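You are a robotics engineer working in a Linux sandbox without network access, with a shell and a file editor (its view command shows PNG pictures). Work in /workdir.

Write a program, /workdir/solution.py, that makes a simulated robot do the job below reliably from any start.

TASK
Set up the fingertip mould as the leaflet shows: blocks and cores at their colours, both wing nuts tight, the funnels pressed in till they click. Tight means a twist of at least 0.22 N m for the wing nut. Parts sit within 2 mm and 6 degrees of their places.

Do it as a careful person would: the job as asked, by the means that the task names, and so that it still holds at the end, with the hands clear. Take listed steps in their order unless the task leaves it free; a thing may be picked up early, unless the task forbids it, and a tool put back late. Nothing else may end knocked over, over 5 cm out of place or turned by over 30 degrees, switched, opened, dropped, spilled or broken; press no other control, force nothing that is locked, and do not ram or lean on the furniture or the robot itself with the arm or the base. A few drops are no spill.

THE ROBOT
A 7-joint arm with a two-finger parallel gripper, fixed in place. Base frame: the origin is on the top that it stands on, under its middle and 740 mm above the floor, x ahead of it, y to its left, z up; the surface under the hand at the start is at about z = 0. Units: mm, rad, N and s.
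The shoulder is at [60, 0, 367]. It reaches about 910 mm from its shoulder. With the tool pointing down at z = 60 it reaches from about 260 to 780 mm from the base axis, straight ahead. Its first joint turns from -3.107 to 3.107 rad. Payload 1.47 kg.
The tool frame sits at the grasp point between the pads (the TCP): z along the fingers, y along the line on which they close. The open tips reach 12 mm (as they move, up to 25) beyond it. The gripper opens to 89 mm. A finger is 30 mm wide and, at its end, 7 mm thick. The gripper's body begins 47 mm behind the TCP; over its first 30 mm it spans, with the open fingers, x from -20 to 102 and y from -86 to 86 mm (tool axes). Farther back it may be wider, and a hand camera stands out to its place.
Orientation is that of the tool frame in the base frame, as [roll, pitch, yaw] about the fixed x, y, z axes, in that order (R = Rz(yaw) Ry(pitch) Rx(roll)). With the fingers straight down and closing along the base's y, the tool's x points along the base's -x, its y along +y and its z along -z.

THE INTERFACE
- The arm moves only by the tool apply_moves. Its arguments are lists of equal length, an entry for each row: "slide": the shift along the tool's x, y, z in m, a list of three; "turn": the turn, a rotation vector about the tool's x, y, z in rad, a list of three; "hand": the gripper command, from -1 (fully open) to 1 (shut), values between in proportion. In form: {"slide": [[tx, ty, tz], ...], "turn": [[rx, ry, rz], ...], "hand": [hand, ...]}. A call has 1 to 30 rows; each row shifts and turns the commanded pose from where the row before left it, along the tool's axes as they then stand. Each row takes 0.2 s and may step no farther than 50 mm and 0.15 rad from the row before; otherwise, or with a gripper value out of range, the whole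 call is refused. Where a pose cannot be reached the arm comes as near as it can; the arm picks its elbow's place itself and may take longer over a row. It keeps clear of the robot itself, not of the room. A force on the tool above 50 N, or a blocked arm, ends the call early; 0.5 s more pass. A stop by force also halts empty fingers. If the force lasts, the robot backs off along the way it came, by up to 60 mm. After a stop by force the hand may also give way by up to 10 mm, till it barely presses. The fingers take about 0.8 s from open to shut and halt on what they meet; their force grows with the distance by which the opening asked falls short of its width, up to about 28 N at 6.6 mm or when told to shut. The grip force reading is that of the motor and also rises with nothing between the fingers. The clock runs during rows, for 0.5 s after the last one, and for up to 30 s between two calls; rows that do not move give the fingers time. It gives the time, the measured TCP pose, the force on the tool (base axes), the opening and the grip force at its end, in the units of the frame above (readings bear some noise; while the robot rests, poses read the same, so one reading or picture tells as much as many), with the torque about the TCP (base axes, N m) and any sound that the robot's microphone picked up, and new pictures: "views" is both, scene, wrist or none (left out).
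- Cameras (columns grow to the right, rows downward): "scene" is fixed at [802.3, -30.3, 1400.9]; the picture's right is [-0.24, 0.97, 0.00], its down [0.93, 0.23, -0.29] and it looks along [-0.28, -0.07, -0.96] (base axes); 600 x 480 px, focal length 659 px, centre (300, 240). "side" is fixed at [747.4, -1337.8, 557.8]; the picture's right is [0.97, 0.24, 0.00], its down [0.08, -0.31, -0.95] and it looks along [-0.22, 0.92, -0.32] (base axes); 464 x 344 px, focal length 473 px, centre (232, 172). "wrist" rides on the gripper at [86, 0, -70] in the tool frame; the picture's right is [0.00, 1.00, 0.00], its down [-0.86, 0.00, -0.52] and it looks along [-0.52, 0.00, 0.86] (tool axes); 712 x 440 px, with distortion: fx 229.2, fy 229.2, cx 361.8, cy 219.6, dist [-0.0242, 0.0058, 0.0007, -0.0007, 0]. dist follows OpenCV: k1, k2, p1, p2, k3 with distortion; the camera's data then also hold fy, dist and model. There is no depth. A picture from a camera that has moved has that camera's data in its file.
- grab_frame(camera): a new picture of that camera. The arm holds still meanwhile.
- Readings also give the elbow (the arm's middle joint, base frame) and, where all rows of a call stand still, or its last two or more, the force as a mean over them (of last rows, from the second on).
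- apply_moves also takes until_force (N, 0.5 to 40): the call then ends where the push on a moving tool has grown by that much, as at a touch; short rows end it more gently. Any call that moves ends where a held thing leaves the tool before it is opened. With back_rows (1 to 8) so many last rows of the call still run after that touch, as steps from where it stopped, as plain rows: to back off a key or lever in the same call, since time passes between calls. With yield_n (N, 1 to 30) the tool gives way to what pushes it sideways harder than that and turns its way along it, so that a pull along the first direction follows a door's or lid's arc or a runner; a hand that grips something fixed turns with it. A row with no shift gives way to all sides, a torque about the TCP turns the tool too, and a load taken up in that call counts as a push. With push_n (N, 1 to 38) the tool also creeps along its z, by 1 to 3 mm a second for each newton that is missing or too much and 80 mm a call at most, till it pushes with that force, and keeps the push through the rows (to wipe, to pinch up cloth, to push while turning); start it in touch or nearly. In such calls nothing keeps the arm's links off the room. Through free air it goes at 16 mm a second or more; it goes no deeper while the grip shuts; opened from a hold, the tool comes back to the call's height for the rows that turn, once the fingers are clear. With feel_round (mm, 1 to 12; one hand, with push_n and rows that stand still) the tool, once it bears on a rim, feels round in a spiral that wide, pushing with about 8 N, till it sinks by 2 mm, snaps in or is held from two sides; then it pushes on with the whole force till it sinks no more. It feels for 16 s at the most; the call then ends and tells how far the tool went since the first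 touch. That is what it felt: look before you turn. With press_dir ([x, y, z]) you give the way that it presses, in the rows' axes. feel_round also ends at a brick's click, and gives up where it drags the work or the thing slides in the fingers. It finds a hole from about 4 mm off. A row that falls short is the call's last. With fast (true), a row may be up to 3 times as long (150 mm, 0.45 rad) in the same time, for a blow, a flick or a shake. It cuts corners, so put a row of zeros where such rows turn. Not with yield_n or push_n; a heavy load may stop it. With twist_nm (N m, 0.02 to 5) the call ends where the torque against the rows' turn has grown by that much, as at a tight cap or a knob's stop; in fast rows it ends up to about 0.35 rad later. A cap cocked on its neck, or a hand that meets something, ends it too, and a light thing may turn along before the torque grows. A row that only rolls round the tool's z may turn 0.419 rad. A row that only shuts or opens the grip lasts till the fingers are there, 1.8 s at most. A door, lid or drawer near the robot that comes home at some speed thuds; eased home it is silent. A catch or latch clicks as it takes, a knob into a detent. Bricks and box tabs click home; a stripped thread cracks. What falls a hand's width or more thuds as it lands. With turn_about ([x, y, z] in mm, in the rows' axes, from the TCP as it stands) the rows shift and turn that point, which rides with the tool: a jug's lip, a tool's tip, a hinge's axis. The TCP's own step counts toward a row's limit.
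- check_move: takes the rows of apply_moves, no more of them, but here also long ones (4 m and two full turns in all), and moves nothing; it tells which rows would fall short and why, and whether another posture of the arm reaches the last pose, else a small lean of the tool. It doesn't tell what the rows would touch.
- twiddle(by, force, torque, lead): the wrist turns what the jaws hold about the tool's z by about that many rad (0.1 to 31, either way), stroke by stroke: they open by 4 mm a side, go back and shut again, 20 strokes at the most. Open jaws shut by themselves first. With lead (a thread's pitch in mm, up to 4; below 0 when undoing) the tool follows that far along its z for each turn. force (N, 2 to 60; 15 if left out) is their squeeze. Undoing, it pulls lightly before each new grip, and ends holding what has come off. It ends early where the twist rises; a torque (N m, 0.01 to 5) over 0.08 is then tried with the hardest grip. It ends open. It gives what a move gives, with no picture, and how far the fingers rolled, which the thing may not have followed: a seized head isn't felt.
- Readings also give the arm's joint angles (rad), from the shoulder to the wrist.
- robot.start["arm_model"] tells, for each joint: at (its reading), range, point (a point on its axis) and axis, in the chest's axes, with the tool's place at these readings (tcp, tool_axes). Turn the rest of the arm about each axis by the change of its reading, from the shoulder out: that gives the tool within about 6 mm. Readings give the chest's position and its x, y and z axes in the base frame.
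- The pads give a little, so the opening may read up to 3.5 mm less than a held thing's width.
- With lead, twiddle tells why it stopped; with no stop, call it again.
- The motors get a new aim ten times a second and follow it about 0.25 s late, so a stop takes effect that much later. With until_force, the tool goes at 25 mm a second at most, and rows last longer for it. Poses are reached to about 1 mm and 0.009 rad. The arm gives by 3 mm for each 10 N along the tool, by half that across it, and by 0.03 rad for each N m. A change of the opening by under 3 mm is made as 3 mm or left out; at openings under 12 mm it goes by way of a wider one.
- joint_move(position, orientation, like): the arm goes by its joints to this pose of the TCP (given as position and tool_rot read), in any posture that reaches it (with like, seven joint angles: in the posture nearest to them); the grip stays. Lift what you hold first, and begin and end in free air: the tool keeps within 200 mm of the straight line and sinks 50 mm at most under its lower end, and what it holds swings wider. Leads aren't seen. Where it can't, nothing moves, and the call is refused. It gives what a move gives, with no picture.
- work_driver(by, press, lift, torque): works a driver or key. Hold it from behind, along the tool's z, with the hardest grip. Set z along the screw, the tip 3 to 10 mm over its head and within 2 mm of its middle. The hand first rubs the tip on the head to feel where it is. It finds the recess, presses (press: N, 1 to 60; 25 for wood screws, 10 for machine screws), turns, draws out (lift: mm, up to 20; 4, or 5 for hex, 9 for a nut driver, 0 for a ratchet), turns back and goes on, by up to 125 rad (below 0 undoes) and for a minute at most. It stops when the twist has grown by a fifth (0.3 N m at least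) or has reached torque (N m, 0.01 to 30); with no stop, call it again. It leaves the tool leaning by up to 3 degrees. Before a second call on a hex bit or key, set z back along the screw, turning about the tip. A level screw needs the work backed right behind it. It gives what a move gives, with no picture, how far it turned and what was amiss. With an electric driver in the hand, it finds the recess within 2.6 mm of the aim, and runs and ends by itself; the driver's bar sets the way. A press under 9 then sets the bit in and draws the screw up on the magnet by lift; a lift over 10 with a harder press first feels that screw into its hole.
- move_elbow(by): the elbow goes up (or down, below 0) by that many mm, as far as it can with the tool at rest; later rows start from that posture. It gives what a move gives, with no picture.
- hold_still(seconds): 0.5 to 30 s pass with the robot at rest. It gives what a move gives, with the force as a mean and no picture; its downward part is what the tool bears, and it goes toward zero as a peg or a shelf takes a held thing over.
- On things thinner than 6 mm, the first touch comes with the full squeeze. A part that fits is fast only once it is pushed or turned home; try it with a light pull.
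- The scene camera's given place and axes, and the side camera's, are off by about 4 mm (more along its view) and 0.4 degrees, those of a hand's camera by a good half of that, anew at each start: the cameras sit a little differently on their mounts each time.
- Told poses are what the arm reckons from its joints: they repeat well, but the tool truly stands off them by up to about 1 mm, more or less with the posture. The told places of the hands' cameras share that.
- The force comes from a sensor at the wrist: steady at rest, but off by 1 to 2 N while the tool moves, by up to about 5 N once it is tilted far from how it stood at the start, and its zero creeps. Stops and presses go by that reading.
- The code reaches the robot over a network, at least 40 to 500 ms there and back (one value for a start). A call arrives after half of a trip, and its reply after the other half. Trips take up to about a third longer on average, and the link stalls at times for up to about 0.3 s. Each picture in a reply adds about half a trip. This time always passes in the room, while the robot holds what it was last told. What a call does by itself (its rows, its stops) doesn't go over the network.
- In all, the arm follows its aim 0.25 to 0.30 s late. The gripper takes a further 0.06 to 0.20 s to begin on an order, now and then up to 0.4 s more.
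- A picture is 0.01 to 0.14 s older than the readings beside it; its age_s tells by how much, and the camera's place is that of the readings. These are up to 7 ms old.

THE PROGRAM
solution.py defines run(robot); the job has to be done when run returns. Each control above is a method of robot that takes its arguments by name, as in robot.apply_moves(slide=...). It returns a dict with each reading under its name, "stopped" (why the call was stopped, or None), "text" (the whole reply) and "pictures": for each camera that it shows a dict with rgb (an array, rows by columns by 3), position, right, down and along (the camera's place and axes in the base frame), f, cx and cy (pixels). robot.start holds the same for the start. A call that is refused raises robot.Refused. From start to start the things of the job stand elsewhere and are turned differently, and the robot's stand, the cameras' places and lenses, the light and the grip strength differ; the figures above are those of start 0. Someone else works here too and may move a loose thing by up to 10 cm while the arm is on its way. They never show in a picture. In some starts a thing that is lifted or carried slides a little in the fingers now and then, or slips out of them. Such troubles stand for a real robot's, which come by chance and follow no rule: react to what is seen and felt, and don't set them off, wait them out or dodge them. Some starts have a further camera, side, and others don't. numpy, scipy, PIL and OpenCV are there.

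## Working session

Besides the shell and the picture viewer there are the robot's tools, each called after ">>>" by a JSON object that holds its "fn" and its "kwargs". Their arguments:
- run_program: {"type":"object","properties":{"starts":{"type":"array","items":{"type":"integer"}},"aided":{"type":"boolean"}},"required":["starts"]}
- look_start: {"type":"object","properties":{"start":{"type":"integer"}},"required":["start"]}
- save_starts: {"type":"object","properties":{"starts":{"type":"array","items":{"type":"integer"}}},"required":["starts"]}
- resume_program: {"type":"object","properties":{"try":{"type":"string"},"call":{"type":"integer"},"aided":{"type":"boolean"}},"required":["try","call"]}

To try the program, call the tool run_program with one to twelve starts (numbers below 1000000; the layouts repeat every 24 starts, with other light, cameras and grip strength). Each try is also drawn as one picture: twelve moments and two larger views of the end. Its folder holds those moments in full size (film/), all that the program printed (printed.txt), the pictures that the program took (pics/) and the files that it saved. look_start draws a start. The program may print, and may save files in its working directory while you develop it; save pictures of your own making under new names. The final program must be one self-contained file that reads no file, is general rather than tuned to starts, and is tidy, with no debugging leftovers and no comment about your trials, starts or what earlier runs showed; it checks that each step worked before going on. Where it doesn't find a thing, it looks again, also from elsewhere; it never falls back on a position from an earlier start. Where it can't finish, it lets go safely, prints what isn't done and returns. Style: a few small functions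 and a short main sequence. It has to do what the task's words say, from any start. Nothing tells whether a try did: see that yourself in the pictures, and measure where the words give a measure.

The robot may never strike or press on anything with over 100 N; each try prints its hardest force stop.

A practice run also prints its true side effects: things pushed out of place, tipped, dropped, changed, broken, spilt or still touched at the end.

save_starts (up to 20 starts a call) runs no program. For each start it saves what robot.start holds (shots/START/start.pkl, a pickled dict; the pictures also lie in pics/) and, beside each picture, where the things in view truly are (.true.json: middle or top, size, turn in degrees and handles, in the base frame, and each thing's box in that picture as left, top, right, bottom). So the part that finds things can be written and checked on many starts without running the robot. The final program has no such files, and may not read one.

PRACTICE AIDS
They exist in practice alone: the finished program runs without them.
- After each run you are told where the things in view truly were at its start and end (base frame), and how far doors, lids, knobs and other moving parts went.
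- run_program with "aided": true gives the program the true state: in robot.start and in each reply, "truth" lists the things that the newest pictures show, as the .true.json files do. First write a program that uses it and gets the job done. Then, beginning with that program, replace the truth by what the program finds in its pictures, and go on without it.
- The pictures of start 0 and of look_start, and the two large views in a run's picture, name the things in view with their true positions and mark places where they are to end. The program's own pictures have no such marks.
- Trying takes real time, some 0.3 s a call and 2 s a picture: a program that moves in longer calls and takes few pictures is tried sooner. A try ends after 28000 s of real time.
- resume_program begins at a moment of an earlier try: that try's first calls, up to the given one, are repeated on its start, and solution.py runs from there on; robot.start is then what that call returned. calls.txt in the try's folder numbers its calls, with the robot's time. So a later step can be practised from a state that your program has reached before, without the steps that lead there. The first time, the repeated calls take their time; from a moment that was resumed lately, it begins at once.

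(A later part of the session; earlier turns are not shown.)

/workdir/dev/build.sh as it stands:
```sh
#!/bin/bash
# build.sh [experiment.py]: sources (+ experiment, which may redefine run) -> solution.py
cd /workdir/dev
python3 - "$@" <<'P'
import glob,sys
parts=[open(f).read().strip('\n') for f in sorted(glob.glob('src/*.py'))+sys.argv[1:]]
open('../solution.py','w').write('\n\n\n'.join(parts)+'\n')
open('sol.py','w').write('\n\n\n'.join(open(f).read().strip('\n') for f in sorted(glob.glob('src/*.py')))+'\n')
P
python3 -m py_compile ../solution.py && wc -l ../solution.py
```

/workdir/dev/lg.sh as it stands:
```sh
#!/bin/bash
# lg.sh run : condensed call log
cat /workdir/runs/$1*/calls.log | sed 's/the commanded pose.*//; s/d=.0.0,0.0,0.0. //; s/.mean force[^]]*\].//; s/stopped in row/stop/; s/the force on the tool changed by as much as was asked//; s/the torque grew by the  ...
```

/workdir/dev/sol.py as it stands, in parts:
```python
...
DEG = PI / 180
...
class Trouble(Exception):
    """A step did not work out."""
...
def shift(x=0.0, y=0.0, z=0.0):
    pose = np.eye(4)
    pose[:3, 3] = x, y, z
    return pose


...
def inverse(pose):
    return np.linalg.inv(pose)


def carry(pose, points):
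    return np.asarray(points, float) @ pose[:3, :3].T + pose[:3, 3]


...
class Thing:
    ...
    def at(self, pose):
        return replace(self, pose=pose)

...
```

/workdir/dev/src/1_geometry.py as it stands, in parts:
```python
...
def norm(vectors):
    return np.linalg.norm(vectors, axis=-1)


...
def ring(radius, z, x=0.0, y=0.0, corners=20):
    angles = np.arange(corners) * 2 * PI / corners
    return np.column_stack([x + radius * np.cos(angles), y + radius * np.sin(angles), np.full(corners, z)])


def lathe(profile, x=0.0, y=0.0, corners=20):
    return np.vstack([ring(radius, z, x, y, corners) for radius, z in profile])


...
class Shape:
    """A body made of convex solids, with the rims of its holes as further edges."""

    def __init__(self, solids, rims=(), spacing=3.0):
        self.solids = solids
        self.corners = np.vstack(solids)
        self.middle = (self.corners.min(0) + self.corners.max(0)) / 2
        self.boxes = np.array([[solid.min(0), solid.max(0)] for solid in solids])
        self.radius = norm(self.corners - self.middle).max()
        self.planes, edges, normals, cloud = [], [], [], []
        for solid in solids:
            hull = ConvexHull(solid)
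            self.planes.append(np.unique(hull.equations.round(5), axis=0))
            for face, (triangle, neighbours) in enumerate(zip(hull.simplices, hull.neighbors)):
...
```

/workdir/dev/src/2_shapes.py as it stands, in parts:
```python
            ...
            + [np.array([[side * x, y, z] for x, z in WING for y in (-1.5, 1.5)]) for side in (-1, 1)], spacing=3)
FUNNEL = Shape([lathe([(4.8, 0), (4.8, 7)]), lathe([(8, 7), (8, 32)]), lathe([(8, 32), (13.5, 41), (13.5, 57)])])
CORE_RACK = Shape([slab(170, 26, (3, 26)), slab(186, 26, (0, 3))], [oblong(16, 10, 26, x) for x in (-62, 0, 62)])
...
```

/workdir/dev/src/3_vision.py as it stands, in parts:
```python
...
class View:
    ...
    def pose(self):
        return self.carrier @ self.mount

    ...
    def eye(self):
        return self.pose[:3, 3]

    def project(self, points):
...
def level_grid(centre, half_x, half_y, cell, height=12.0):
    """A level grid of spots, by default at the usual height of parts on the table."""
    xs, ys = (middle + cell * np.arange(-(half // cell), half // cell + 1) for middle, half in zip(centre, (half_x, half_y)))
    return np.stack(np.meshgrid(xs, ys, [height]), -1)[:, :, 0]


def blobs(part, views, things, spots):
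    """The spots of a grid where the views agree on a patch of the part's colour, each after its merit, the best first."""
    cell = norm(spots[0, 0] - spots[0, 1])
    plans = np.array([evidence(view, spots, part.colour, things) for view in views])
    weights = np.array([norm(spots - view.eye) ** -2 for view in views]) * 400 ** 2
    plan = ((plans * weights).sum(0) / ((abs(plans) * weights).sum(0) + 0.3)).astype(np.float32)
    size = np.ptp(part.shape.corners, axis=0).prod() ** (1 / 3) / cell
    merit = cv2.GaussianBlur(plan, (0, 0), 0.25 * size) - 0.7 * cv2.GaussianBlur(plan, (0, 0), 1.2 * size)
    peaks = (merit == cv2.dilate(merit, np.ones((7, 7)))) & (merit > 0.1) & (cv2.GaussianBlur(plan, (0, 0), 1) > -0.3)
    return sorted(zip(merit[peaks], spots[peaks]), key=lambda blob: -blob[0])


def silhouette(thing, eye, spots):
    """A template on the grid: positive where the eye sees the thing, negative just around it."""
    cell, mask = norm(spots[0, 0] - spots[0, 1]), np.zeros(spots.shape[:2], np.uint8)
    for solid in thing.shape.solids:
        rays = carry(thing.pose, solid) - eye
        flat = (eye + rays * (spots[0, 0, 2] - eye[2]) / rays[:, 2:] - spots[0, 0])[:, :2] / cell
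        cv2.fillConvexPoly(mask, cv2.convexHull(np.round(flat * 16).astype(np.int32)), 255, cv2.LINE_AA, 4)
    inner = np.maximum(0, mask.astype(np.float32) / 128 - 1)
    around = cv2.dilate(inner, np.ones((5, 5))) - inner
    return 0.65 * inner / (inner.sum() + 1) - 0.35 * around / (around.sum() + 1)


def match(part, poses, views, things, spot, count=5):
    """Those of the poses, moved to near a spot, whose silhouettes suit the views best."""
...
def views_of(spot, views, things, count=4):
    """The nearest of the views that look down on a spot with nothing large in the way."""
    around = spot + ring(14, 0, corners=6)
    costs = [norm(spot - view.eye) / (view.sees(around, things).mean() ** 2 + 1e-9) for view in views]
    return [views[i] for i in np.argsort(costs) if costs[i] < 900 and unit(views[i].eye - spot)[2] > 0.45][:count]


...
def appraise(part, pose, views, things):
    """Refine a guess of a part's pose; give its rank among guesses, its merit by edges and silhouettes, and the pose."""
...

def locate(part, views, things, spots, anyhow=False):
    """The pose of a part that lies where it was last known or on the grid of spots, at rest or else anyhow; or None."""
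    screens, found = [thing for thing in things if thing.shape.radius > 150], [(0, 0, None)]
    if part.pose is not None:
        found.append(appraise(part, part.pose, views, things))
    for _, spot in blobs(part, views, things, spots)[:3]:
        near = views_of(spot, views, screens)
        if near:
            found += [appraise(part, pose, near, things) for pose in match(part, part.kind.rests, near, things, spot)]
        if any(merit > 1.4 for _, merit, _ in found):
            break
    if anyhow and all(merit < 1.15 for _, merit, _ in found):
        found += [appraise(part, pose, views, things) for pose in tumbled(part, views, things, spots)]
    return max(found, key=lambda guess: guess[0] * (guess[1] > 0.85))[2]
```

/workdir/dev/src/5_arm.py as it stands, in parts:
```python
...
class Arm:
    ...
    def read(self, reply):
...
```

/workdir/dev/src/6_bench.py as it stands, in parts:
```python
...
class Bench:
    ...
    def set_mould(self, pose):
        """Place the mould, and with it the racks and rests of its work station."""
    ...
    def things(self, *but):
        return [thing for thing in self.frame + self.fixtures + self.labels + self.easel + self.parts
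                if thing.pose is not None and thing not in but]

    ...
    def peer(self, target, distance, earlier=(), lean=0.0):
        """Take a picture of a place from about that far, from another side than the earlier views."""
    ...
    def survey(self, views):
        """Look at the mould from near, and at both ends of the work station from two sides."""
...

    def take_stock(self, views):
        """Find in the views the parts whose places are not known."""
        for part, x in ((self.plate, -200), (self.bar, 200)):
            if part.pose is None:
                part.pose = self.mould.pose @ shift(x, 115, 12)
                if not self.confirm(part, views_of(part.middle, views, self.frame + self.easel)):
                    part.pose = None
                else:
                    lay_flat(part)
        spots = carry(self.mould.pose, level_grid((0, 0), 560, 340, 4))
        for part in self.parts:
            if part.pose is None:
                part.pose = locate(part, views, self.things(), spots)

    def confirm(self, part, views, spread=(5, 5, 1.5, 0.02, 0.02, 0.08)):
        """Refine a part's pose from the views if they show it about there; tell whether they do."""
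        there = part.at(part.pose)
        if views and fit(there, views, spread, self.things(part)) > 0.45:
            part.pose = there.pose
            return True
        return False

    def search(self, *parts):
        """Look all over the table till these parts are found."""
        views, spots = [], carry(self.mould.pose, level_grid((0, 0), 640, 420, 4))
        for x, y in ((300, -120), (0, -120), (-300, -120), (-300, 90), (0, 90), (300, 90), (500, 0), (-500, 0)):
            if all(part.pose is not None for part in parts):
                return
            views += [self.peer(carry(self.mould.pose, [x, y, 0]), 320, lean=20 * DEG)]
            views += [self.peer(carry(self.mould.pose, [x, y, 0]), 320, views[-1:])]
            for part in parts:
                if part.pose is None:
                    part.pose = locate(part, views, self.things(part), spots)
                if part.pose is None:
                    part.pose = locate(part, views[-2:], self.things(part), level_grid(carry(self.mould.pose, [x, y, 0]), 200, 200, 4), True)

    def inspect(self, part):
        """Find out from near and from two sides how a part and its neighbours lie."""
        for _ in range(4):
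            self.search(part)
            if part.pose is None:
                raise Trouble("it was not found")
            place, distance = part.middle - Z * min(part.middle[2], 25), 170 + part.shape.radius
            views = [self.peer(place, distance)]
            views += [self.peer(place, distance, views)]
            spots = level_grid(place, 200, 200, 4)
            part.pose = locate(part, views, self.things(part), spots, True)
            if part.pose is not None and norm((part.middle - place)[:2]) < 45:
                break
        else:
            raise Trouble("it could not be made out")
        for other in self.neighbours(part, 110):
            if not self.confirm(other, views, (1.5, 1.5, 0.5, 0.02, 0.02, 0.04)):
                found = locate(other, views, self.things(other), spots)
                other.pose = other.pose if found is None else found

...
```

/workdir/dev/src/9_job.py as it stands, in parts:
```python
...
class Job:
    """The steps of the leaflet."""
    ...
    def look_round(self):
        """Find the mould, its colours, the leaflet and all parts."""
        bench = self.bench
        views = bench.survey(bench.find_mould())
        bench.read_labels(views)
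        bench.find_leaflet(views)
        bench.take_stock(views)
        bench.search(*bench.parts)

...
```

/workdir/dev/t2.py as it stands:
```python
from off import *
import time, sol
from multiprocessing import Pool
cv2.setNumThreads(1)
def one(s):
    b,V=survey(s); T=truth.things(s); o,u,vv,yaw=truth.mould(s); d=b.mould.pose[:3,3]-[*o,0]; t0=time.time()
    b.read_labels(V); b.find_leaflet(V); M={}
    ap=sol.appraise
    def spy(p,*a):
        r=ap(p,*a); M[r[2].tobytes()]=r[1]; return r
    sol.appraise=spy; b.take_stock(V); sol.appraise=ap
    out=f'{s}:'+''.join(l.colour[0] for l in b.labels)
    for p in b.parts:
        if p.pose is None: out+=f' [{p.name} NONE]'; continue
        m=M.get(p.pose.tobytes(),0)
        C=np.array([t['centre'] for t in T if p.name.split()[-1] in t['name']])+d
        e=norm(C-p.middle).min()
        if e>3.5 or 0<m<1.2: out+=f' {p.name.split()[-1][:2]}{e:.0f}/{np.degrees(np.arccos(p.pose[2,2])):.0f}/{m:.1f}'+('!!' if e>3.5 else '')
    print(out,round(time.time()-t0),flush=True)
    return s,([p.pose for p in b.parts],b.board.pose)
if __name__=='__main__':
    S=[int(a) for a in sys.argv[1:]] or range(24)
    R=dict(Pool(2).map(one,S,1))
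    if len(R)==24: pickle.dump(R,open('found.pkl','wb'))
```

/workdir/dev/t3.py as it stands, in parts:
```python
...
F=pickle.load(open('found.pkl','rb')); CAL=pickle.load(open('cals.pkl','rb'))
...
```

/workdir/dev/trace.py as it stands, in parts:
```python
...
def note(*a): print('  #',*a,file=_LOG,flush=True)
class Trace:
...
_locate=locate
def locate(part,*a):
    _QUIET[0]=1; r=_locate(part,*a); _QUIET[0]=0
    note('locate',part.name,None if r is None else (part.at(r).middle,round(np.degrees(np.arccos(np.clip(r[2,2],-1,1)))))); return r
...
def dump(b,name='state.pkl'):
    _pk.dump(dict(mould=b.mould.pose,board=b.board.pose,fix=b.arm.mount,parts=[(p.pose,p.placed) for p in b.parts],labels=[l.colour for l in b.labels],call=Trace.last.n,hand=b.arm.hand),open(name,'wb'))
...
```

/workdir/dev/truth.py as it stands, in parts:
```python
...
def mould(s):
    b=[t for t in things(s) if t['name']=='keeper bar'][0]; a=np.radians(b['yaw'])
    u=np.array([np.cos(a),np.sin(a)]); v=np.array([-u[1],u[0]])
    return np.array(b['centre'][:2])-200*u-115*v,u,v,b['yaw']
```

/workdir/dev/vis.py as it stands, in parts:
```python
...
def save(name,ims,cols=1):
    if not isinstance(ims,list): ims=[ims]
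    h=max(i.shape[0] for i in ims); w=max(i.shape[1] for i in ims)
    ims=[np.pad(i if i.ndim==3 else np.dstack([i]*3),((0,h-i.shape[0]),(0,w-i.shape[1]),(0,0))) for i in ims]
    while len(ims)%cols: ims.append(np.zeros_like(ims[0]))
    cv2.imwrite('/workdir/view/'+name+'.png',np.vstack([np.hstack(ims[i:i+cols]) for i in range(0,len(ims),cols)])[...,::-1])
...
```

```bash
cd /workdir/dev; python3 - <<'E'
p='src/3_vision.py'; s=open(p).read()
s=s.replace('''def locate(part, views, things, spots, anyhow=False):
    """The pose of a part that lies where it was last known or on the grid of spots, at rest or else anyhow; or None."""
    screens, found = [thing for thing in things if thing.shape.radius > 150], [(0, 0, None)]
    if part.pose is not None:
        found.append(appraise(part, part.pose, views, things))
    for _, spot in blobs(part, views, things, spots)[:3]:
        near = views_of(spot, views, screens)
        if near:
            found += [appraise(part, pose, near, things) for pose in match(part, part.kind.rests, near, things, spot)]
        if any(merit > 1.4 for _, merit, _ in found):
            break
''','''def locate(part, views, things, spots, guesses=(), anyhow=False):
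    """The pose of a part that is where guessed or somewhere on the grid of spots, at rest or else anyhow; or None."""
    screens, found = [thing for thing in things if thing.shape.radius > 150], [(0, 0, None)]
    for guess in guesses:
        near = views_of(part.at(guess).middle, views, screens)
        found += [appraise(part, guess, near, things)] if near else []
    for _, spot in blobs(part, views, things, spots)[:3]:
        near = views_of(spot, views, screens)
        if near:
            found += [appraise(part, pose, near, things) for pose in match(part, part.kind.rests, near, things, spot)]
        if any(merit > 1.4 for _, merit, _ in found):
            break
''')
open(p,'w').write(s)
p='src/6_bench.py'; s=open(p).read()
a=s.index('    def take_stock('); b=s.index('    def confirm(')
s=s[:a]+'''    def homes(self, part):
        """The poses in which the work station's racks and rests would hold a part."""
        _, core_rack, funnel_rack, plate_rests, bar_rests = (fixture.pose for fixture in self.fixtures)
        return {"core": [core_rack @ shift(x, 0, 4) for x in (-62, 0, 62)], "core plate": [plate_rests @ shift(z=12)],
                "funnel": [funnel_rack @ shift(x, 0, 7) for x in (-58, 0, 58)],
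                "keeper bar": [bar_rests @ shift(z=12)]}.get(part.kind.name, [])

    def take_stock(self, views, parts):
        """Find in the views those of the parts whose places are not known."""
        spots = carry(self.mould.pose, level_grid((0, 0), 620, 380, 4))
        for part in parts:
            if part.pose is None:
                part.pose = locate(part, views, self.things(), spots, self.homes(part))

'''+s[b:]
s=s.replace('''        views, spots = [], carry(self.mould.pose, level_grid((0, 0), 640, 420, 4))
''','''        views = []
''')
s=s.replace('''            views += [self.peer(carry(self.mould.pose, [x, y, 0]), 320, lean=20 * DEG)]
            views += [self.peer(carry(self.mould.pose, [x, y, 0]), 320, views[-1:])]
            for part in parts:
                if part.pose is None:
                    part.pose = locate(part, views, self.things(part), spots)
                if part.pose is None:
                    part.pose = locate(part, views[-2:], self.things(part), level_grid(carry(self.mould.pose, [x, y, 0]), 200, 200, 4), True)
''','''            place = carry(self.mould.pose, [x, y, 0])
            views += [self.peer(place, 320, lean=20 * DEG)]
            views += [self.peer(place, 320, views[-1:])]
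            self.take_stock(views, parts)
            for part in parts:
                if part.pose is None:
                    part.pose = locate(part, views[-2:], self.things(), level_grid(place, 200, 200, 4), anyhow=True)
''')
s=s.replace("locate(part, views, self.things(part), spots, True)","locate(part, views, self.things(part), spots, [part.pose], anyhow=True)")
s=s.replace("locate(other, views, self.things(other), spots)","locate(other, views, self.things(other), spots, [other.pose])")
open(p,'w').write(s)
E
sed -i 's/bench.take_stock(views)/bench.take_stock(views, bench.parts)/' src/9_job.py; sed -i 's/b.take_stock(V)/b.take_stock(V,b.parts)/' t2.py
sed -i 's/def locate(part,\*a):/def locate(part,*a,**k):/; s/_locate(part,\*a)/_locate(part,*a,**k)/' trace.py
./build.sh; time OMP_NUM_THREADS=1 python3 t2.py | sort -n
```

```text
1629 ../solution.py
0:ryb bl4/1/1.8!! fu1/0/1.0 30
1:ryb co5/0/1.6!! nu1/90/1.1 [funnel NONE] [funnel NONE] 28
2:ryb 25
3:ryb fu1/81/1.1 [funnel NONE] 32
4:ryb 26
5:ryb 28
6:ryb 25
7:ryb fu0/81/1.2 28
8:ryb 26
9:ryb 27
10:ryb fu1/81/1.1 28
11:ryb 24
12:ryb 32
13:ryb nu4/91/1.5!! fu1/0/0.9 30
14:ryb [funnel NONE] 32
15:ryb co5/0/1.4!! nu4/88/1.1!! fu0/81/1.2 36
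16:ryb fu2/81/1.1 fu1/0/1.0 32
17:ryb 29
18:ryb 27
19:ryb 26
20:ryb fu1/102/1.2 26
21:ryb 25
22:ryb fu1/81/1.2 fu1/0/0.9 28
23:ryb 28
real	5m46.941s
user	11m20.309s
sys	0m1.054s
```

```bash
cd /workdir/dev; cat > t8.py <<'E'
from t3 import *
ims=[]
for s in (1,3,14):
    b,V=survey(s); F0=F[s]; b.board.pose=F0[1]; b.set_mould(b.mould.pose); M=b.mould.pose
    for p,q in zip(b.parts,F0[0]): p.pose=q
    f=b.funnels[-1]
    spots=carry(M,level_grid((0,0),620,380,4))
    print(s,[(round(float(m),2),carry(inverse(M),p).round()[:2]) for m,p in blobs(f,V,b.things(),spots)[:7]])
    print('  true',[carry(inverse(M),t['centre']).round() for t in truth.things(s) if 'funnel' in t['name']])
    c=carry(M,[250,20,10])
    for v in views_of(c,V,b.frame+b.easel,2):
        px=v.project(c); cr=lambda im: cv2.resize(cv2.getRectSubPix(im,(190,130),(float(px[0]),float(px[1]))),None,fx=2,fy=2)
        ims+=[cr(v.rgb.astype(np.uint8)),cr((v.masks['cream']*255).astype(np.uint8))]
vis.save('a',ims,4)
E
python3 t8.py
```

```text
1 [(0.83, array([-620.,  160.])), (0.8, array([-620., -244.])), (0.79, array([-620., -352.])), (0.78, array([-620., -320.])), (0.77, array([-620., -164.])), (0.76, array([220.,  84.])), (0.74, array([-620.,  256.]))]
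  true [array([161.,  64.,  12.]), array([211.,  75.,  12.]), array([348., -18.,  13.])]
3 [(0.76, array([-620.,   -8.])), (0.7, array([-620.,   84.])), (0.61, array([-620.,  380.])), (0.6, array([-620.,  292.])), (0.57, array([-596., -128.])), (0.52, array([-116.,  144.])), (0.51, array([  72., -160.]))]
  true [array([  66., -160.,   11.]), array([275.,  -8.,  12.]), array([333.,  20.,  37.])]
14 [(0.86, array([-620.,   92.])), (0.84, array([-620.,   20.])), (0.83, array([-620.,  -36.])), (0.83, array([188.,  80.])), (0.71, array([-620.,  244.])), (0.55, array([-620., -136.])), (0.52, array([-612., -208.]))]
  true [array([185.,  68.,  12.]), array([230.,  66.,  12.]), array([295., -55.,  11.])]
```

View /workdir/view/a.png

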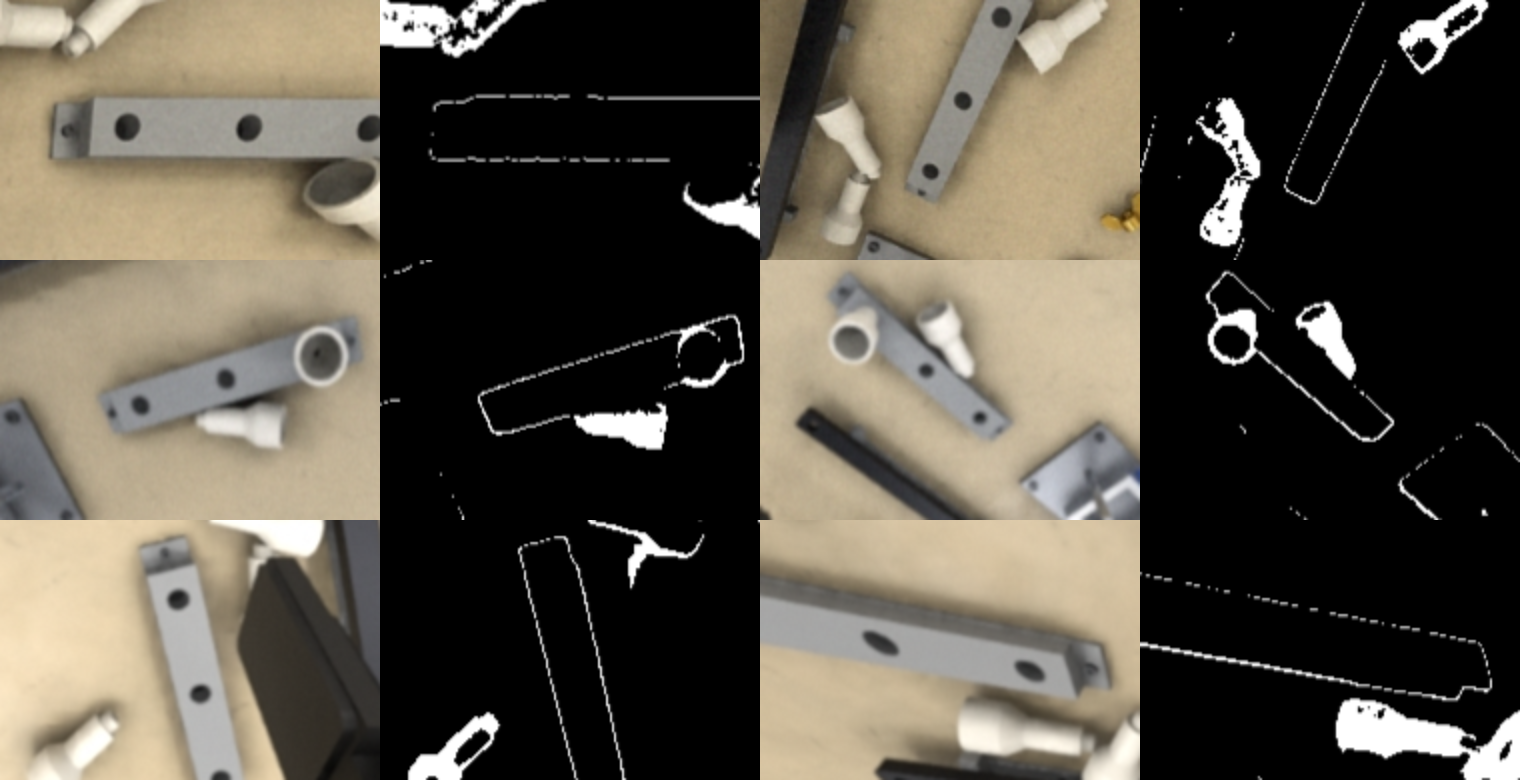

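```bash
cd /workdir/dev; python3 - <<'E'
p='src/1_geometry.py'; s=open(p).read()
s=s.replace('''    """A body made of convex solids, with the rims of its holes as further edges."""

    def __init__(self, solids, rims=(), spacing=3.0):
        self.solids = solids
''','''    """A body made of convex solids, with the rims of its holes as further edges, and maybe a dark mouth on top."""

    def __init__(self, solids, rims=(), spacing=3.0, mouth=None):
        self.solids, self.mouth = solids, mouth
''')
open(p,'w').write(s)
p='src/2_shapes.py'; s=open(p).read()
s=s.replace("lathe([(8, 32), (13.5, 41), (13.5, 57)])])","lathe([(8, 32), (13.5, 41), (13.5, 57)])],\n               mouth=ring(12, 57))")
open(p,'w').write(s)
p='src/3_vision.py'; s=open(p).read()
a=s.index('    merit = cv2.GaussianBlur(plan, (0, 0), 0.25 * size)'); b=s.index('    return sorted(zip(merit[peaks]')
s=s[:a]+'''    sharp, narrow, wide = (cv2.GaussianBlur(plan, (0, 0), blur) for blur in (1, 0.25 * size, 1.2 * size))
    merit = narrow - 0.7 * wide
    peaks = (merit == cv2.dilate(merit, np.ones((7, 7)))) & (merit > 0.1) & (sharp > -0.3) & (wide < 0.1) & (norm(spots) < 960)
'''+s[b:]
a=s.index('    cell, mask = norm(spots[0, 0] - spots[0, 1]), np.zeros'); b=s.index('    return 0.65 * inner')
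s=s[:a]+'''    def shadow(*solids):
        mask = np.zeros(spots.shape[:2], np.uint8)
        for solid in solids:
            rays = carry(thing.pose, solid) - eye
            flat = (eye + rays * (spots[0, 0, 2] - eye[2]) / rays[:, 2:] - spots[0, 0])[:, :2] / norm(spots[0, 0] - spots[0, 1])
            cv2.fillConvexPoly(mask, cv2.convexHull(np.round(flat * 16).astype(np.int32)), 255, cv2.LINE_AA, 4)
        return np.maximum(0, mask.astype(np.float32) / 128 - 1)

    inner = shadow(*thing.shape.solids)
    around = cv2.dilate(inner, np.ones((5, 5))) - inner
    if thing.shape.mouth is not None and thing.pose[:3, 2] @ (eye - thing.middle) > 0:
        inner *= 1 - shadow(thing.shape.mouth)
'''+s[b:]
s=s.replace("for _, spot in blobs(part, views, things, spots)[:3]:","for _, spot in blobs(part, views, things, spots)[:4]:")
open(p,'w').write(s)
E
./build.sh; time OMP_NUM_THREADS=1 python3 t2.py | sort -n
```

```text
1636 ../solution.py
0:ryb bl4/1/1.8!! 31
1:ryb co5/0/1.6!! nu1/90/1.1 fu1/81/1.1 [funnel NONE] 31
2:ryb 28
3:ryb fu1/81/1.2 36
4:ryb 26
5:ryb 25
6:ryb 26
7:ryb 29
8:ryb 30
9:ryb 34
10:ryb 35
11:ryb 31
12:ryb 39
13:ryb nu4/91/1.5!! 42
14:ryb 39
15:ryb co5/0/1.4!! nu4/88/1.1!! 42
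16:ryb 36
17:ryb 32
18:ryb 33
19:ryb 32
20:ryb fu1/102/1.2 34
21:ryb 32
22:ryb fu1/81/1.2 33
23:ryb 33
real	6m43.138s
user	13m8.036s
sys	0m1.045s
```

```bash
cd /workdir/dev; cat > e6.py <<'E'
_run=run; _persist=Job.persist; _T0=_time.time(); _K=[0]
def persist(self,step,part,*a):
    _K[0]+=1; dump(self.bench,f's{_K[0]}.pkl'); note('=====',_K[0],step.__name__,part.name); n0=Trace.last.n
    _persist(self,step,part,*a)
    if self.attempt: note('attempts',self.attempt+1)
Job.persist=persist
_init=Trouble.__init__
def _tr(self,msg): note('TROUBLE',msg); _init(self,msg)
Trouble.__init__=_tr
def run(robot):
    _run(Trace(robot)); print('calls',Trace.last.n,'time',round(_time.time()-_T0),'cpu',round(_time.process_time()))
E
./build.sh trace.py e6.py
```

```text
1699 ../solution.py
```

>>> {"fn": "run_program", "kwargs": {"starts": [0,8,16,20], "aided": true}}

```text
start 0: the program ran to its end; ended at 736 s after 385 calls; force stops 0; side effects: none; picture: runs/031_start0/film.png
truly, at the start (base frame, mm): cavity block middle [256.0, -9.0, 18.0], turned -48.0 degrees; finger core middle [341.0, 89.0, 21.0], turned 79.0 degrees; cavity block middle [192.0, 161.0, 18.0], turned 71.0 degrees; finger core middle [285.0, 182.0, 25.0], turned -45.0 degrees; cavity block middle [385.0, -136.0, 18.0], turned 93.0 degrees; finger core middle [329.0, 138.0, 25.0], turned -45.0 degrees; core plate middle [456.0, 145.0, 16.0], turned -45.0 degrees; keeper bar middle [739.0, -138.0, 17.0], turned -45.0 degrees; wing nut middle [513.0, -270.0, 9.0], turned -25.0 degrees; wing nut middle [484.0, -367.0, 9.0], turned -100.0 degrees; pouring funnel middle [674.0, -244.0, 19.0], turned -96.0 degrees; pouring funnel middle [725.0, -258.0, 36.0], turned -45.0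 degrees; pouring funnel middle [751.0, -338.0, 11.0], turned 35.0 degrees
truly, at the end (base frame, mm): cavity block middle [473.0, -35.0, 26.0], turned -45.0 degrees; finger core middle [469.0, -40.0, 43.0], turned 135.0 degrees; cavity block middle [516.0, -78.0, 26.0], turned -45.0 degrees; finger core middle [285.0, 183.0, 25.0], turned -45.0 degrees; cavity block middle [559.0, -120.0, 26.0], turned -45.0 degrees; finger core middle [329.0, 138.0, 25.0], turned -45.0 degrees; core plate middle [516.0, -77.0, 48.0], turned -45.0 degrees; keeper bar middle [739.0, -138.0, 17.0], turned -45.0 degrees; wing nut middle [513.0, -270.0, 9.0], turned -25.0 degrees; wing nut middle [484.0, -367.0, 9.0], turned -100.0 degrees; pouring funnel middle [674.0, -244.0, 19.0], turned -96.0 degrees; pouring funnel middle [725.0, -258.0, 36.0], turned -45.0 degrees; pouring funnel middle [751.0, -338.0, 11.0], turned 35.0 degrees
yellow core: it is caught
yellow core: it is caught
yellow core: it is caught
yellow core: it is caught
yellow core: it is caught
yellow core: it is caught
yellow core: it is caught
yellow core: it is caught
yellow core: it is caught
yellow core: it is caught
yellow core: it is caught
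yellow core: it is caught
Stopped: gave up on the yellow core. Not done: hang cores, lay bar, fit nuts, fit funnels
calls 385 time 702 cpu 96

start 8: the program ran to its end; ended at 1029 s after 577 calls; force stops 0; side effects: none; picture: runs/031_start8/film.png
truly, at the start (base frame, mm): cavity block middle [235.0, 360.0, 18.0], turned -86.0 degrees; finger core middle [206.0, 143.0, 21.0], turned 106.0 degrees; cavity block middle [179.0, 443.0, 18.0], turned -60.0 degrees; finger core middle [369.0, 462.0, 21.0], turned 20.0 degrees; cavity block middle [52.0, 251.0, 18.0], turned 20.0 degrees; finger core middle [217.0, 260.0, 21.0], turned 71.0 degrees; core plate middle [425.0, 280.0, 16.0], turned -90.0 degrees; keeper bar middle [425.0, -120.0, 17.0], turned -90.0 degrees; wing nut middle [181.0, -40.0, 9.0], turned 114.0 degrees; wing nut middle [166.0, -159.0, 9.0], turned 56.0 degrees; pouring funnel middle [290.0, -159.0, 11.0], turned 178.0 degrees; pouring funnel middle [387.0, -217.0, 11.0], turned -21.0 degrees; pouring funnel middle [436.0, -329.0, 11.0], turned -150.0 degrees
truly, at the end (base frame, mm): cavity block middle [310.0, 141.0, 26.0], turned -90.0 degrees; finger core middle [303.0, 140.0, 43.0], turned 90.0 degrees; cavity block middle [310.0, 81.0, 26.0], turned 90.0 degrees; finger core middle [303.0, 80.0, 43.0], turned 90.0 degrees; cavity block middle [310.0, 20.0, 26.0], turned -90.0 degrees; finger core middle [302.0, 20.0, 43.0], turned 90.0 degrees; core plate middle [310.0, 80.0, 48.0], turned -90.0 degrees; keeper bar middle [303.0, 80.0, 69.0], turned -90.0 degrees; wing nut middle [303.0, 188.0, 85.0], turned -85.0 degrees; wing nut middle [303.0, -28.0, 85.0], turned -97.0 degrees; pouring funnel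 middle [324.0, 20.0, 74.0], turned -119.0 degrees; pouring funnel middle [324.0, 140.0, 74.0], turned 49.0 degrees; pouring funnel middle [324.0, 80.0, 74.0], turned -27.0 degrees; leaflet middle [581.0, 70.0, 133.0], turned -91.0 degrees
The mould is set up.
calls 577 time 1167 cpu 121

start 16: the program ran to its end; ended at 716 s after 389 calls; force stops 0; side effects: none; picture: runs/031_start16/film.png
truly, at the start (base frame, mm): cavity block middle [266.0, 34.0, 18.0], turned -169.0 degrees; finger core middle [436.0, 86.0, 21.0], turned -31.0 degrees; cavity block middle [192.0, 102.0, 18.0], turned -59.0 degrees; finger core middle [285.0, 182.0, 25.0], turned -45.0 degrees; cavity block middle [334.0, -69.0, 18.0], turned 111.0 degrees; finger core middle [392.0, 68.0, 25.0], turned 50.0 degrees; core plate middle [456.0, 145.0, 16.0], turned -45.0 degrees; keeper bar middle [739.0, -138.0, 17.0], turned -45.0 degrees; wing nut middle [615.0, -195.0, 8.0], turned 108.0 degrees; wing nut middle [503.0, -253.0, 9.0], turned 43.0 degrees; pouring funnel middle [687.0, -174.0, 11.0], turned -109.0 degrees; pouring funnel middle [725.0, -258.0, 36.0], turned -45.0 degrees; pouring funnel middle [773.0, -272.0, 11.0], turned -163.0 degrees
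truly, at the end (base frame, mm): cavity block middle [474.0, -35.0, 26.0], turned 135.0 degrees; finger core middle [469.0, -41.0, 43.0], turned -45.0 degrees; cavity block middle [516.0, -78.0, 26.0], turned -44.0 degrees; finger core middle [286.0, 181.0, 25.0], turned -45.0 degrees; cavity block middle [559.0, -120.0, 26.0], turned 135.0 degrees; finger core middle [392.0, 68.0, 25.0], turned 50.0 degrees; core plate middle [516.0, -78.0, 48.0], turned -45.0 degrees; keeper bar middle [739.0, -138.0, 17.0], turned -45.0 degrees; wing nut middle [615.0, -195.0, 8.0], turned 108.0 degrees; wing nut middle [503.0, -253.0, 9.0], turned 43.0 degrees; pouring funnel middle [687.0, -174.0, 11.0], turned -109.0 degrees; pouring funnel middle [725.0, -258.0, 36.0], turned -45.0 degrees; pouring funnel middle [773.0, -272.0, 11.0], turned -163.0 degrees
yellow core: it is caught
yellow core: it is caught
yellow core: it is caught
yellow core: it is caught
yellow core: it is caught
yellow core: it is caught
yellow core: it is caught
yellow core: it is caught
yellow core: it is caught
yellow core: it is caught
yellow core: it is caught
yellow core: it is caught
Stopped: gave up on the yellow core. Not done: hang cores, lay bar, fit nuts, fit funnels
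calls 389 time 706 cpu 104

start 20: the program ran to its end; ended at 928 s after 450 calls; force stops 0; side effects: none; picture: runs/031_start20/film.png
truly, at the start (base frame, mm): cavity block middle [162.0, 274.0, 18.0], turned -96.0 degrees; finger core middle [231.0, 209.0, 21.0], turned 60.0 degrees; cavity block middle [247.0, 461.0, 18.0], turned -84.0 degrees; finger core middle [490.0, 357.0, 21.0], turned -19.0 degrees; cavity block middle [159.0, 136.0, 18.0], turned 13.0 degrees; finger core middle [368.0, 365.0, 7.0], turned -93.0 degrees; core plate middle [425.0, 280.0, 16.0], turned -90.0 degrees; keeper bar middle [425.0, -120.0, 17.0], turned -90.0 degrees; wing nut middle [188.0, -86.0, 9.0], turned -98.0 degrees; wing nut middle [224.0, -219.0, 9.0], turned 168.0 degrees; pouring funnel middle [370.0, -116.0, 11.0], turned -10.0 degrees; pouring funnel middle [304.0, -156.0, 19.0], turned 174.0 degrees; pouring funnel middle [361.0, -326.0, 11.0], turned -116.0 degrees; leaflet middle [576.0, 81.0, 133.0], turned -91.0 degrees
truly, at the end (base frame, mm): cavity block middle [310.0, 140.0, 26.0], turned -90.0 degrees; finger core middle [303.0, 140.0, 43.0], turned -90.0 degrees; cavity block middle [310.0, 80.0, 26.0], turned 90.0 degrees; finger core middle [303.0, 80.0, 43.0], turned 90.0 degrees; cavity block middle [310.0, 20.0, 26.0], turned 90.0 degrees; finger core middle [303.0, 20.0, 43.0], turned 89.0 degrees; core plate middle [309.0, 80.0, 48.0], turned -90.0 degrees; keeper bar middle [303.0, 80.0, 69.0], turned -90.0 degrees; wing nut middle [202.0, 400.0, 8.0], turned -30.0 degrees; wing nut middle [224.0, -219.0, 9.0], turned 168.0 degrees; pouring funnel middle [370.0, -116.0, 11.0], turned -10.0 degrees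; pouring funnel middle [304.0, -156.0, 19.0], turned 174.0 degrees; pouring funnel middle [361.0, -326.0, 11.0], turned -116.0 degrees
Stopped: gave up on the wing nut. Not done: fit nuts, fit funnels
calls 450 time 1200 cpu 129
```

```bash
cd /workdir/dev; ./lg.sh 031_start0 | grep -A32 '===== 6' | cut -c1-170; echo; ./lg.sh 031_start20 | sed -n '/===== 9/,$p' | grep -v 'joint\|fit' | grep '#' | cut -c1-150 | head -40
```

```text
  # ===== 6 put yellow core
146 joint  -> [264.4,214.8,121.2] [0.2,0.4,-0.3] [-0.05,0.03,-0.01] 28.1 
147 n=1 h=0.37 -> [265.7,214.8,121.3] [-0.1,0.3,-0.3] [-0.03,-0.01,-0.01] 28.1 []
148 joint  -> [318,162.1,121.3] [-0.3,0.6,0.1] [-0.08,-0.04,-0.01] 28.1 
149 n=1 h=0.37 -> [317.9,162.3,121.2] [-0.1,0.7,-0.1] [-0.11,-0.01,-0.01] 28.1 []
  # locate yellow core (([284.84, 181.2 ,  25.  ]), 0)
  # fit blue core 0.99 [ 0.3  -0.19  0.63] [-0.43 -0.42 -0.01]
  # plan yellow core 8 cost 1.0 w30 open46.0 rel40.0 lean 0,0 tcp[ 0.    0.   56.13] 1.2s
150 n=1 h=-0.03 -> [317.9,162.3,121.2] [-0.2,0.6,-0.2] [-0.08,-0.02,-0.01] 46.0 []
151 joint  -> [284.8,181.1,120.4] [-0.3,-0.2,-0.2] [0.03,-0.05,-0.01] 46.0 
152 n=1 h=-0.03 -> [284.9,181.1,120.4] [-0.4,-0.4,0] [0.06,-0.05,-0.01] 46.0 []
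  # fit yellow core 1.0 [-0.32 -0.1  -0.06] [ 0.15 -0.13 -0.08]
153 n=1 d=[-0.3,-0.2,20] h=-0.03 -> [284.2,180.7,100.1] [-0.8,0.2,-0.5] [-0.04,-0.11,0] 46.0 
154 until_force=6 n=5 d=[0,0,40] h=-0.03 -> [284.4,181,60.1] [0,0.1,0] [-0.02,0.01,0] 46.0 
155 n=1 h=1.0 -> [284.4,180.9,60.1] [-0.2,0.4,-0.1] [-0.05,-0.02,-0.01] 29.9 []
156 n=1 h=1.0 -> [284.4,180.9,60.1] [-0.3,0.3,-0.1] [-0.04,-0.05,-0.01] 29.9 []
  # fit yellow core 0.59 [ 0.59 -0.    0.25] [ 0.01  1.26 -0.01]
  # fit yellow core 0.6 [ 1.   -0.01  0.02] [ 0.03  1.85 -0.03]
157 until_force=20 n=1 d=[0,0,-3] h=1.0 -> [284.3,180.9,63.4] [0,0.4,-0.4] [-0.06,0.01,-0.01] 29.9 
158 until_force=20 n=5 d=[-28.3,-28.2,0] h=1.0 -> [282.4,181.1,64.1] [2.2,-0.2,-0.2] [-0.11,-0.11,0] 29.9 ["stop 3: ; 
  # TROUBLE it is caught
159 until_force=20 n=5 d=[0,0,-45] h=1.0 -> [282.3,181,108.1] [-0.2,0.2,-0.2] [-0.03,-0.03,0] 29.9 
160 joint  -> [284,180.6,106.3] [0.1,0.4,0.1] [-0.05,0.01,-0.01] 29.9 
161 n=1 h=1.0 -> [283.9,180.7,106.4] [0,0.4,0] [-0.06,0,-0.01] 29.9 []
  # fit yellow core 0.71 [0.01 0.04 0.04] [-0.01  0.    0.  ]
  # fit yellow core 0.87 [-1.38  0.08  1.48] [-0.24 -0.29  0.13]
162 until_force=8.0 n=7 d=[1.1,0.1,38.5] h=1.0 t=[0,0,-0] -> [284.8,181.7,68.2] [-0.3,0,-0.3] [-0.12,0.04,-0.01] 29.9 
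163 until_force=4.0 n=6 d=[0,0,8.5] h=1.0 -> [284.9,181.6,60.4] [-1.1,-0.7,-0.4] [-0.05,0,-0.01] 29.9 ["stop 6: ; 
164 n=1 h=0.1 -> [285.4,182,60.6] [0,0.4,-0.2] [-0.05,-0.01,0] 40.0 []
165 n=4 d=[0,0,-60] h=0.1 -> [285.3,181.3,120.7] [0.4,0,-0.5] [0.01,0.07,-0.02] 40.0 
166 joint  -> [303.4,147.5,121.2] [0.2,0.4,-0.3] [-0.06,0.04,-0.01] 40.0 
167 n=1 h=0.1 -> [303.4,147.4,121.1] [0.1,0.4,-0.4] [-0.06,0.02,-0.01] 40.0 []
168 joint  -> [264.9,214,121.3] [0,0.4,0.1] [-0.04,-0.01,-0.01] 40.0 

  # ===== 9 put wing nut
  # locate wing nut (([187.48, -85.86,   8.3 ]), 90)
  # plan wing nut 12 None 0.2s
  # plan wing nut 576 cost 8.4 w39.2 open55.2 rel49.2 lean 0,0 tcp[ 0.   17.43  8.5 ] 1.6s
  # locate wing nut (([198.87, 402.97,   7.97]), 89)
  # plan wing nut 12 None 0.1s
  # plan wing nut 576 cost 9.2 w21.8 open37.8 rel31.8 lean -3,15 tcp[-0.38 21.77 10.9 ] 2.9s
  # locate wing nut (([198.14, 399.87,   8.05]), 90)
  # plan wing nut 12 None 0.1s
  # plan wing nut 576 cost 8.6 w21.8 open37.8 rel31.8 lean 8,-8 tcp[ 2.73 20.75 10.9 ] 2.6s
  # locate wing nut (([198.4 , 401.76,   7.79]), 89)
  # plan wing nut 12 None 0.1s
  # plan wing nut 576 cost 9.2 w21.8 open37.8 rel31.8 lean -3,15 tcp[-0.38 21.77 10.9 ] 2.8s
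  # locate wing nut (([203.92, 398.35,   7.78]), 89)
  # plan wing nut 12 None 0.1s
  # plan wing nut 576 cost 8.6 w21.8 open37.8 rel31.8 lean -7,8 tcp[-4.71 20.49 10.9 ] 2.0s
  # locate wing nut (([203.71, 399.06,   7.99]), 90)
  # plan wing nut 12 None 0.1s
  # plan wing nut 576 cost 8.7 w21.8 open37.8 rel31.8 lean 10,-8 tcp[-6.7  20.23 10.9 ] 2.2s
  # locate wing nut (([203.19, 398.54,   8.25]), 90)
  # plan wing nut 12 None 0.1s
  # plan wing nut 576 cost 8.1 w21.8 open37.8 rel31.8 lean -6,8 tcp[-2.67 20.25 10.9 ] 1.4s
  # locate wing nut (([202.63, 398.91,   7.97]), 91)
  # plan wing nut 12 None 0.1s
  # plan wing nut 576 cost 9.2 w21.8 open37.8 rel31.8 lean -2,15 tcp[ 0.38 21.77 10.9 ] 2.8s
  # locate wing nut (([196.6 , 401.13,   8.  ]), 89)
  # plan wing nut 12 None 0.1s
  # plan wing nut 576 cost 8.7 w21.8 open37.8 rel31.8 lean 10,-8 tcp[ 6.7  20.23 10.9 ] 2.3s
  # locate wing nut (([197.97, 401.53,   7.76]), 89)
  # plan wing nut 12 None 0.1s
  # plan wing nut 576 cost 9.2 w21.8 open37.8 rel31.8 lean -3,15 tcp[-0.38 21.77 10.9 ] 2.8s
  # locate wing nut (([203.6 , 399.88,   7.12]), 90)
  # plan wing nut 12 None 0.1s
  # plan wing nut 576 cost 8.6 w21.8 open37.8 rel31.8 lean -6,8 tcp[-6.7  20.23 10.9 ] 1.7s
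  # locate wing nut (([203.1 , 398.55,   7.43]), 90)
  # plan wing nut 12 None 0.1s
  # plan wing nut 576 cost 8.7 w21.8 open37.8 rel31.8 lean 8,-8 tcp[-6.7  20.23 10.9 ] 1.8s
  # TROUBLE gave up on the wing nut
```

```bash
cd /workdir/dev; ./lg.sh 031_start8 | grep '#' | grep -v ' fit ' | cut -c1-150 ; echo;  ./lg.sh 031_start20 | sed -n '1,/===== 9/p' | grep '#' | grep -v ' fit \|locate' | cut -c1-150
```

```text
  # locate core plate (([424.63, 280.41,  16.  ]), 0)
  # locate keeper bar (([ 425.82, -119.53,   16.45]), 1)
  # locate red block (([234.85, 359.92,  18.65]), 0)
  # locate yellow block (([179.15, 442.5 ,  21.02]), 1)
  # locate blue block (([ 53.41, 250.77,  18.65]), 0)
  # locate red core (([205.99, 142.84,  21.  ]), 0)
  # locate yellow core (([368.06, 462.24,  23.06]), 0)
  # locate blue core (([217.  , 259.61,  21.  ]), 0)
  # locate wing nut (([180.73, -40.2 ,   8.3 ]), 90)
  # locate wing nut (([ 166.65, -158.95,    8.3 ]), 90)
  # locate funnel (([ 387.72, -217.07,   11.38]), 81)
  # locate funnel (([ 437.11, -328.85,   11.38]), 81)
  # locate funnel (([ 290.57, -158.25,   11.38]), 81)
  # ===== 1 put red block
  # locate red block (([234.52, 359.89,  20.98]), 1)
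  # plan red block 4 cost 1.8 w50 open66.0 rel60.0 lean 1,0 tcp[ 0.    0.   40.08] 5.5s
  # ===== 2 put yellow block
  # locate yellow block (([179.38, 442.58,  21.4 ]), 0)
  # plan yellow block 4 cost 2.3 w50 open66.0 rel60.0 lean 0,0 tcp[ 0.    0.   40.08] 5.6s
  # ===== 3 put blue block
  # locate blue block (([ 52.09, 250.9 ,  18.65]), 0)
  # plan blue block 4 cost 5.2 w44 open60.0 rel54.0 lean -8,-7 tcp[ 0.   15.54 45.1 ] 1.8s
  # ===== 4 put core plate
  # locate core plate (([424.79, 280.15,  16.  ]), 0)
  # plan core plate 1 cost 1.8 w54 open70.0 rel64.0 lean 15,15 tcp[-7.08  0.   14.97] 1.3s
  # ===== 5 put red core
  # locate red core (([206.4, 142.8,  21. ]), 0)
  # plan red core 8 cost 2.9 w30 open46.0 rel40.0 lean 0,0 tcp[ 0.    0.   56.13] 5.8s
  # ===== 6 put yellow core
  # locate yellow core (([368.64, 461.83,  22.99]), 2)
  # plan yellow core 8 cost 1.8 w30 open46.0 rel40.0 lean -6,-7 tcp[ 0.   -0.84 57.71] 4.0s
  # ===== 7 put blue core
  # locate blue core (([217.04, 259.35,  23.08]), 0)
  # plan blue core 8 cost 2.2 w30 open46.0 rel40.0 lean -7,-7 tcp[ 0.   -0.84 57.71] 5.2s
  # ===== 8 put keeper bar
  # locate keeper bar (([ 424.76, -119.85,   17.72]), 2)
  # plan keeper bar 2 cost 3.2 w18 open34.0 rel28.0 lean 2,0 tcp[ 4.    0.   26.46] 6.4s
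  # ===== 9 put wing nut
  # locate wing nut (([181.77, -39.99,  11.01]), 89)
  # plan wing nut 12 cost 3.7 w39.2 open55.2 rel49.2 lean 37,-52 tcp[ 0.   19.49 21.37] 0.7s
  # ===== 10 put wing nut
  # locate wing nut (([ 166.32, -158.87,   10.14]), 89)
  # plan wing nut 12 cost 3.4 w39.2 open55.2 rel49.2 lean -29,60 tcp[ 0.   20.39 19.04] 1.6s
  # ===== 11 screw wing nut
  # ===== 12 screw wing nut
  # ===== 13 screw wing nut
  # ===== 14 screw wing nut
  # ===== 15 put funnel
  # locate funnel (([ 387.13, -217.37,   13.28]), 80)
  # plan funnel 12 cost 3.0 w27 open43.0 rel37.0 lean -20,60 tcp[ 0.   18.26 54.92] 2.9s
  # ===== 16 press funnel
  # ===== 17 put funnel
  # locate funnel (([ 436.35, -329.08,   13.52]), 80)
  # plan funnel 12 cost 2.1 w27 open43.0 rel37.0 lean -20,60 tcp[ 0.   12.8  56.39] 0.9s
  # ===== 18 press funnel
  # ===== 19 put funnel
  # locate funnel (([ 290.14, -158.53,   11.38]), 81)
  # plan funnel 12 cost 8.7 w27 open43.0 rel37.0 lean 25,-60 tcp[ 5.96 22.24 57.67] 2.6s
  # locate funnel (([323.4 ,  20.07,  76.76]), 0)
  # plan funnel 12 cost 0.8 w27 open43.0 rel37.0 lean -15,-15 tcp[-1.44 -0.39 54.58] 17.6s
  # attempts 2
  # ===== 20 press funnel

  # ===== 1 put red block
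  # plan red block 4 cost 2.4 w50 open66.0 rel60.0 lean -15,-15 tcp[ 4.81  0.   36.95] 5.5s
  # ===== 2 put yellow block
  # plan yellow block 4 cost 2.2 w50 open66.0 rel60.0 lean 0,0 tcp[ 0.    0.   40.08] 6.1s
  # ===== 3 put blue block
  # plan blue block 4 cost 3.7 w50 open66.0 rel60.0 lean 38,37 tcp[ 3.75  0.   37.02] 3.0s
  # ===== 4 put core plate
  # plan core plate 1 cost 1.9 w54 open70.0 rel64.0 lean 15,15 tcp[-7.21  0.   15.46] 1.4s
  # ===== 5 put red core
  # plan red core 8 cost 1.7 w30 open46.0 rel40.0 lean 0,0 tcp[ 0.    0.   56.13] 3.3s
  # ===== 6 put yellow core
  # plan yellow core 8 cost 1.8 w30 open46.0 rel40.0 lean -5,-7 tcp[ 0.    0.84 57.71] 4.1s
  # ===== 7 put blue core
  # plan blue core 8 cost 6.0 w30 open46.0 rel40.0 lean 35,-45 tcp[ 0.   19.89 47.41] 1.0s
  # ===== 8 put keeper bar
  # plan keeper bar 2 cost 2.8 w18 open34.0 rel28.0 lean -3,0 tcp[ 4.    0.   25.96] 3.9s
  # ===== 9 put wing nut
```

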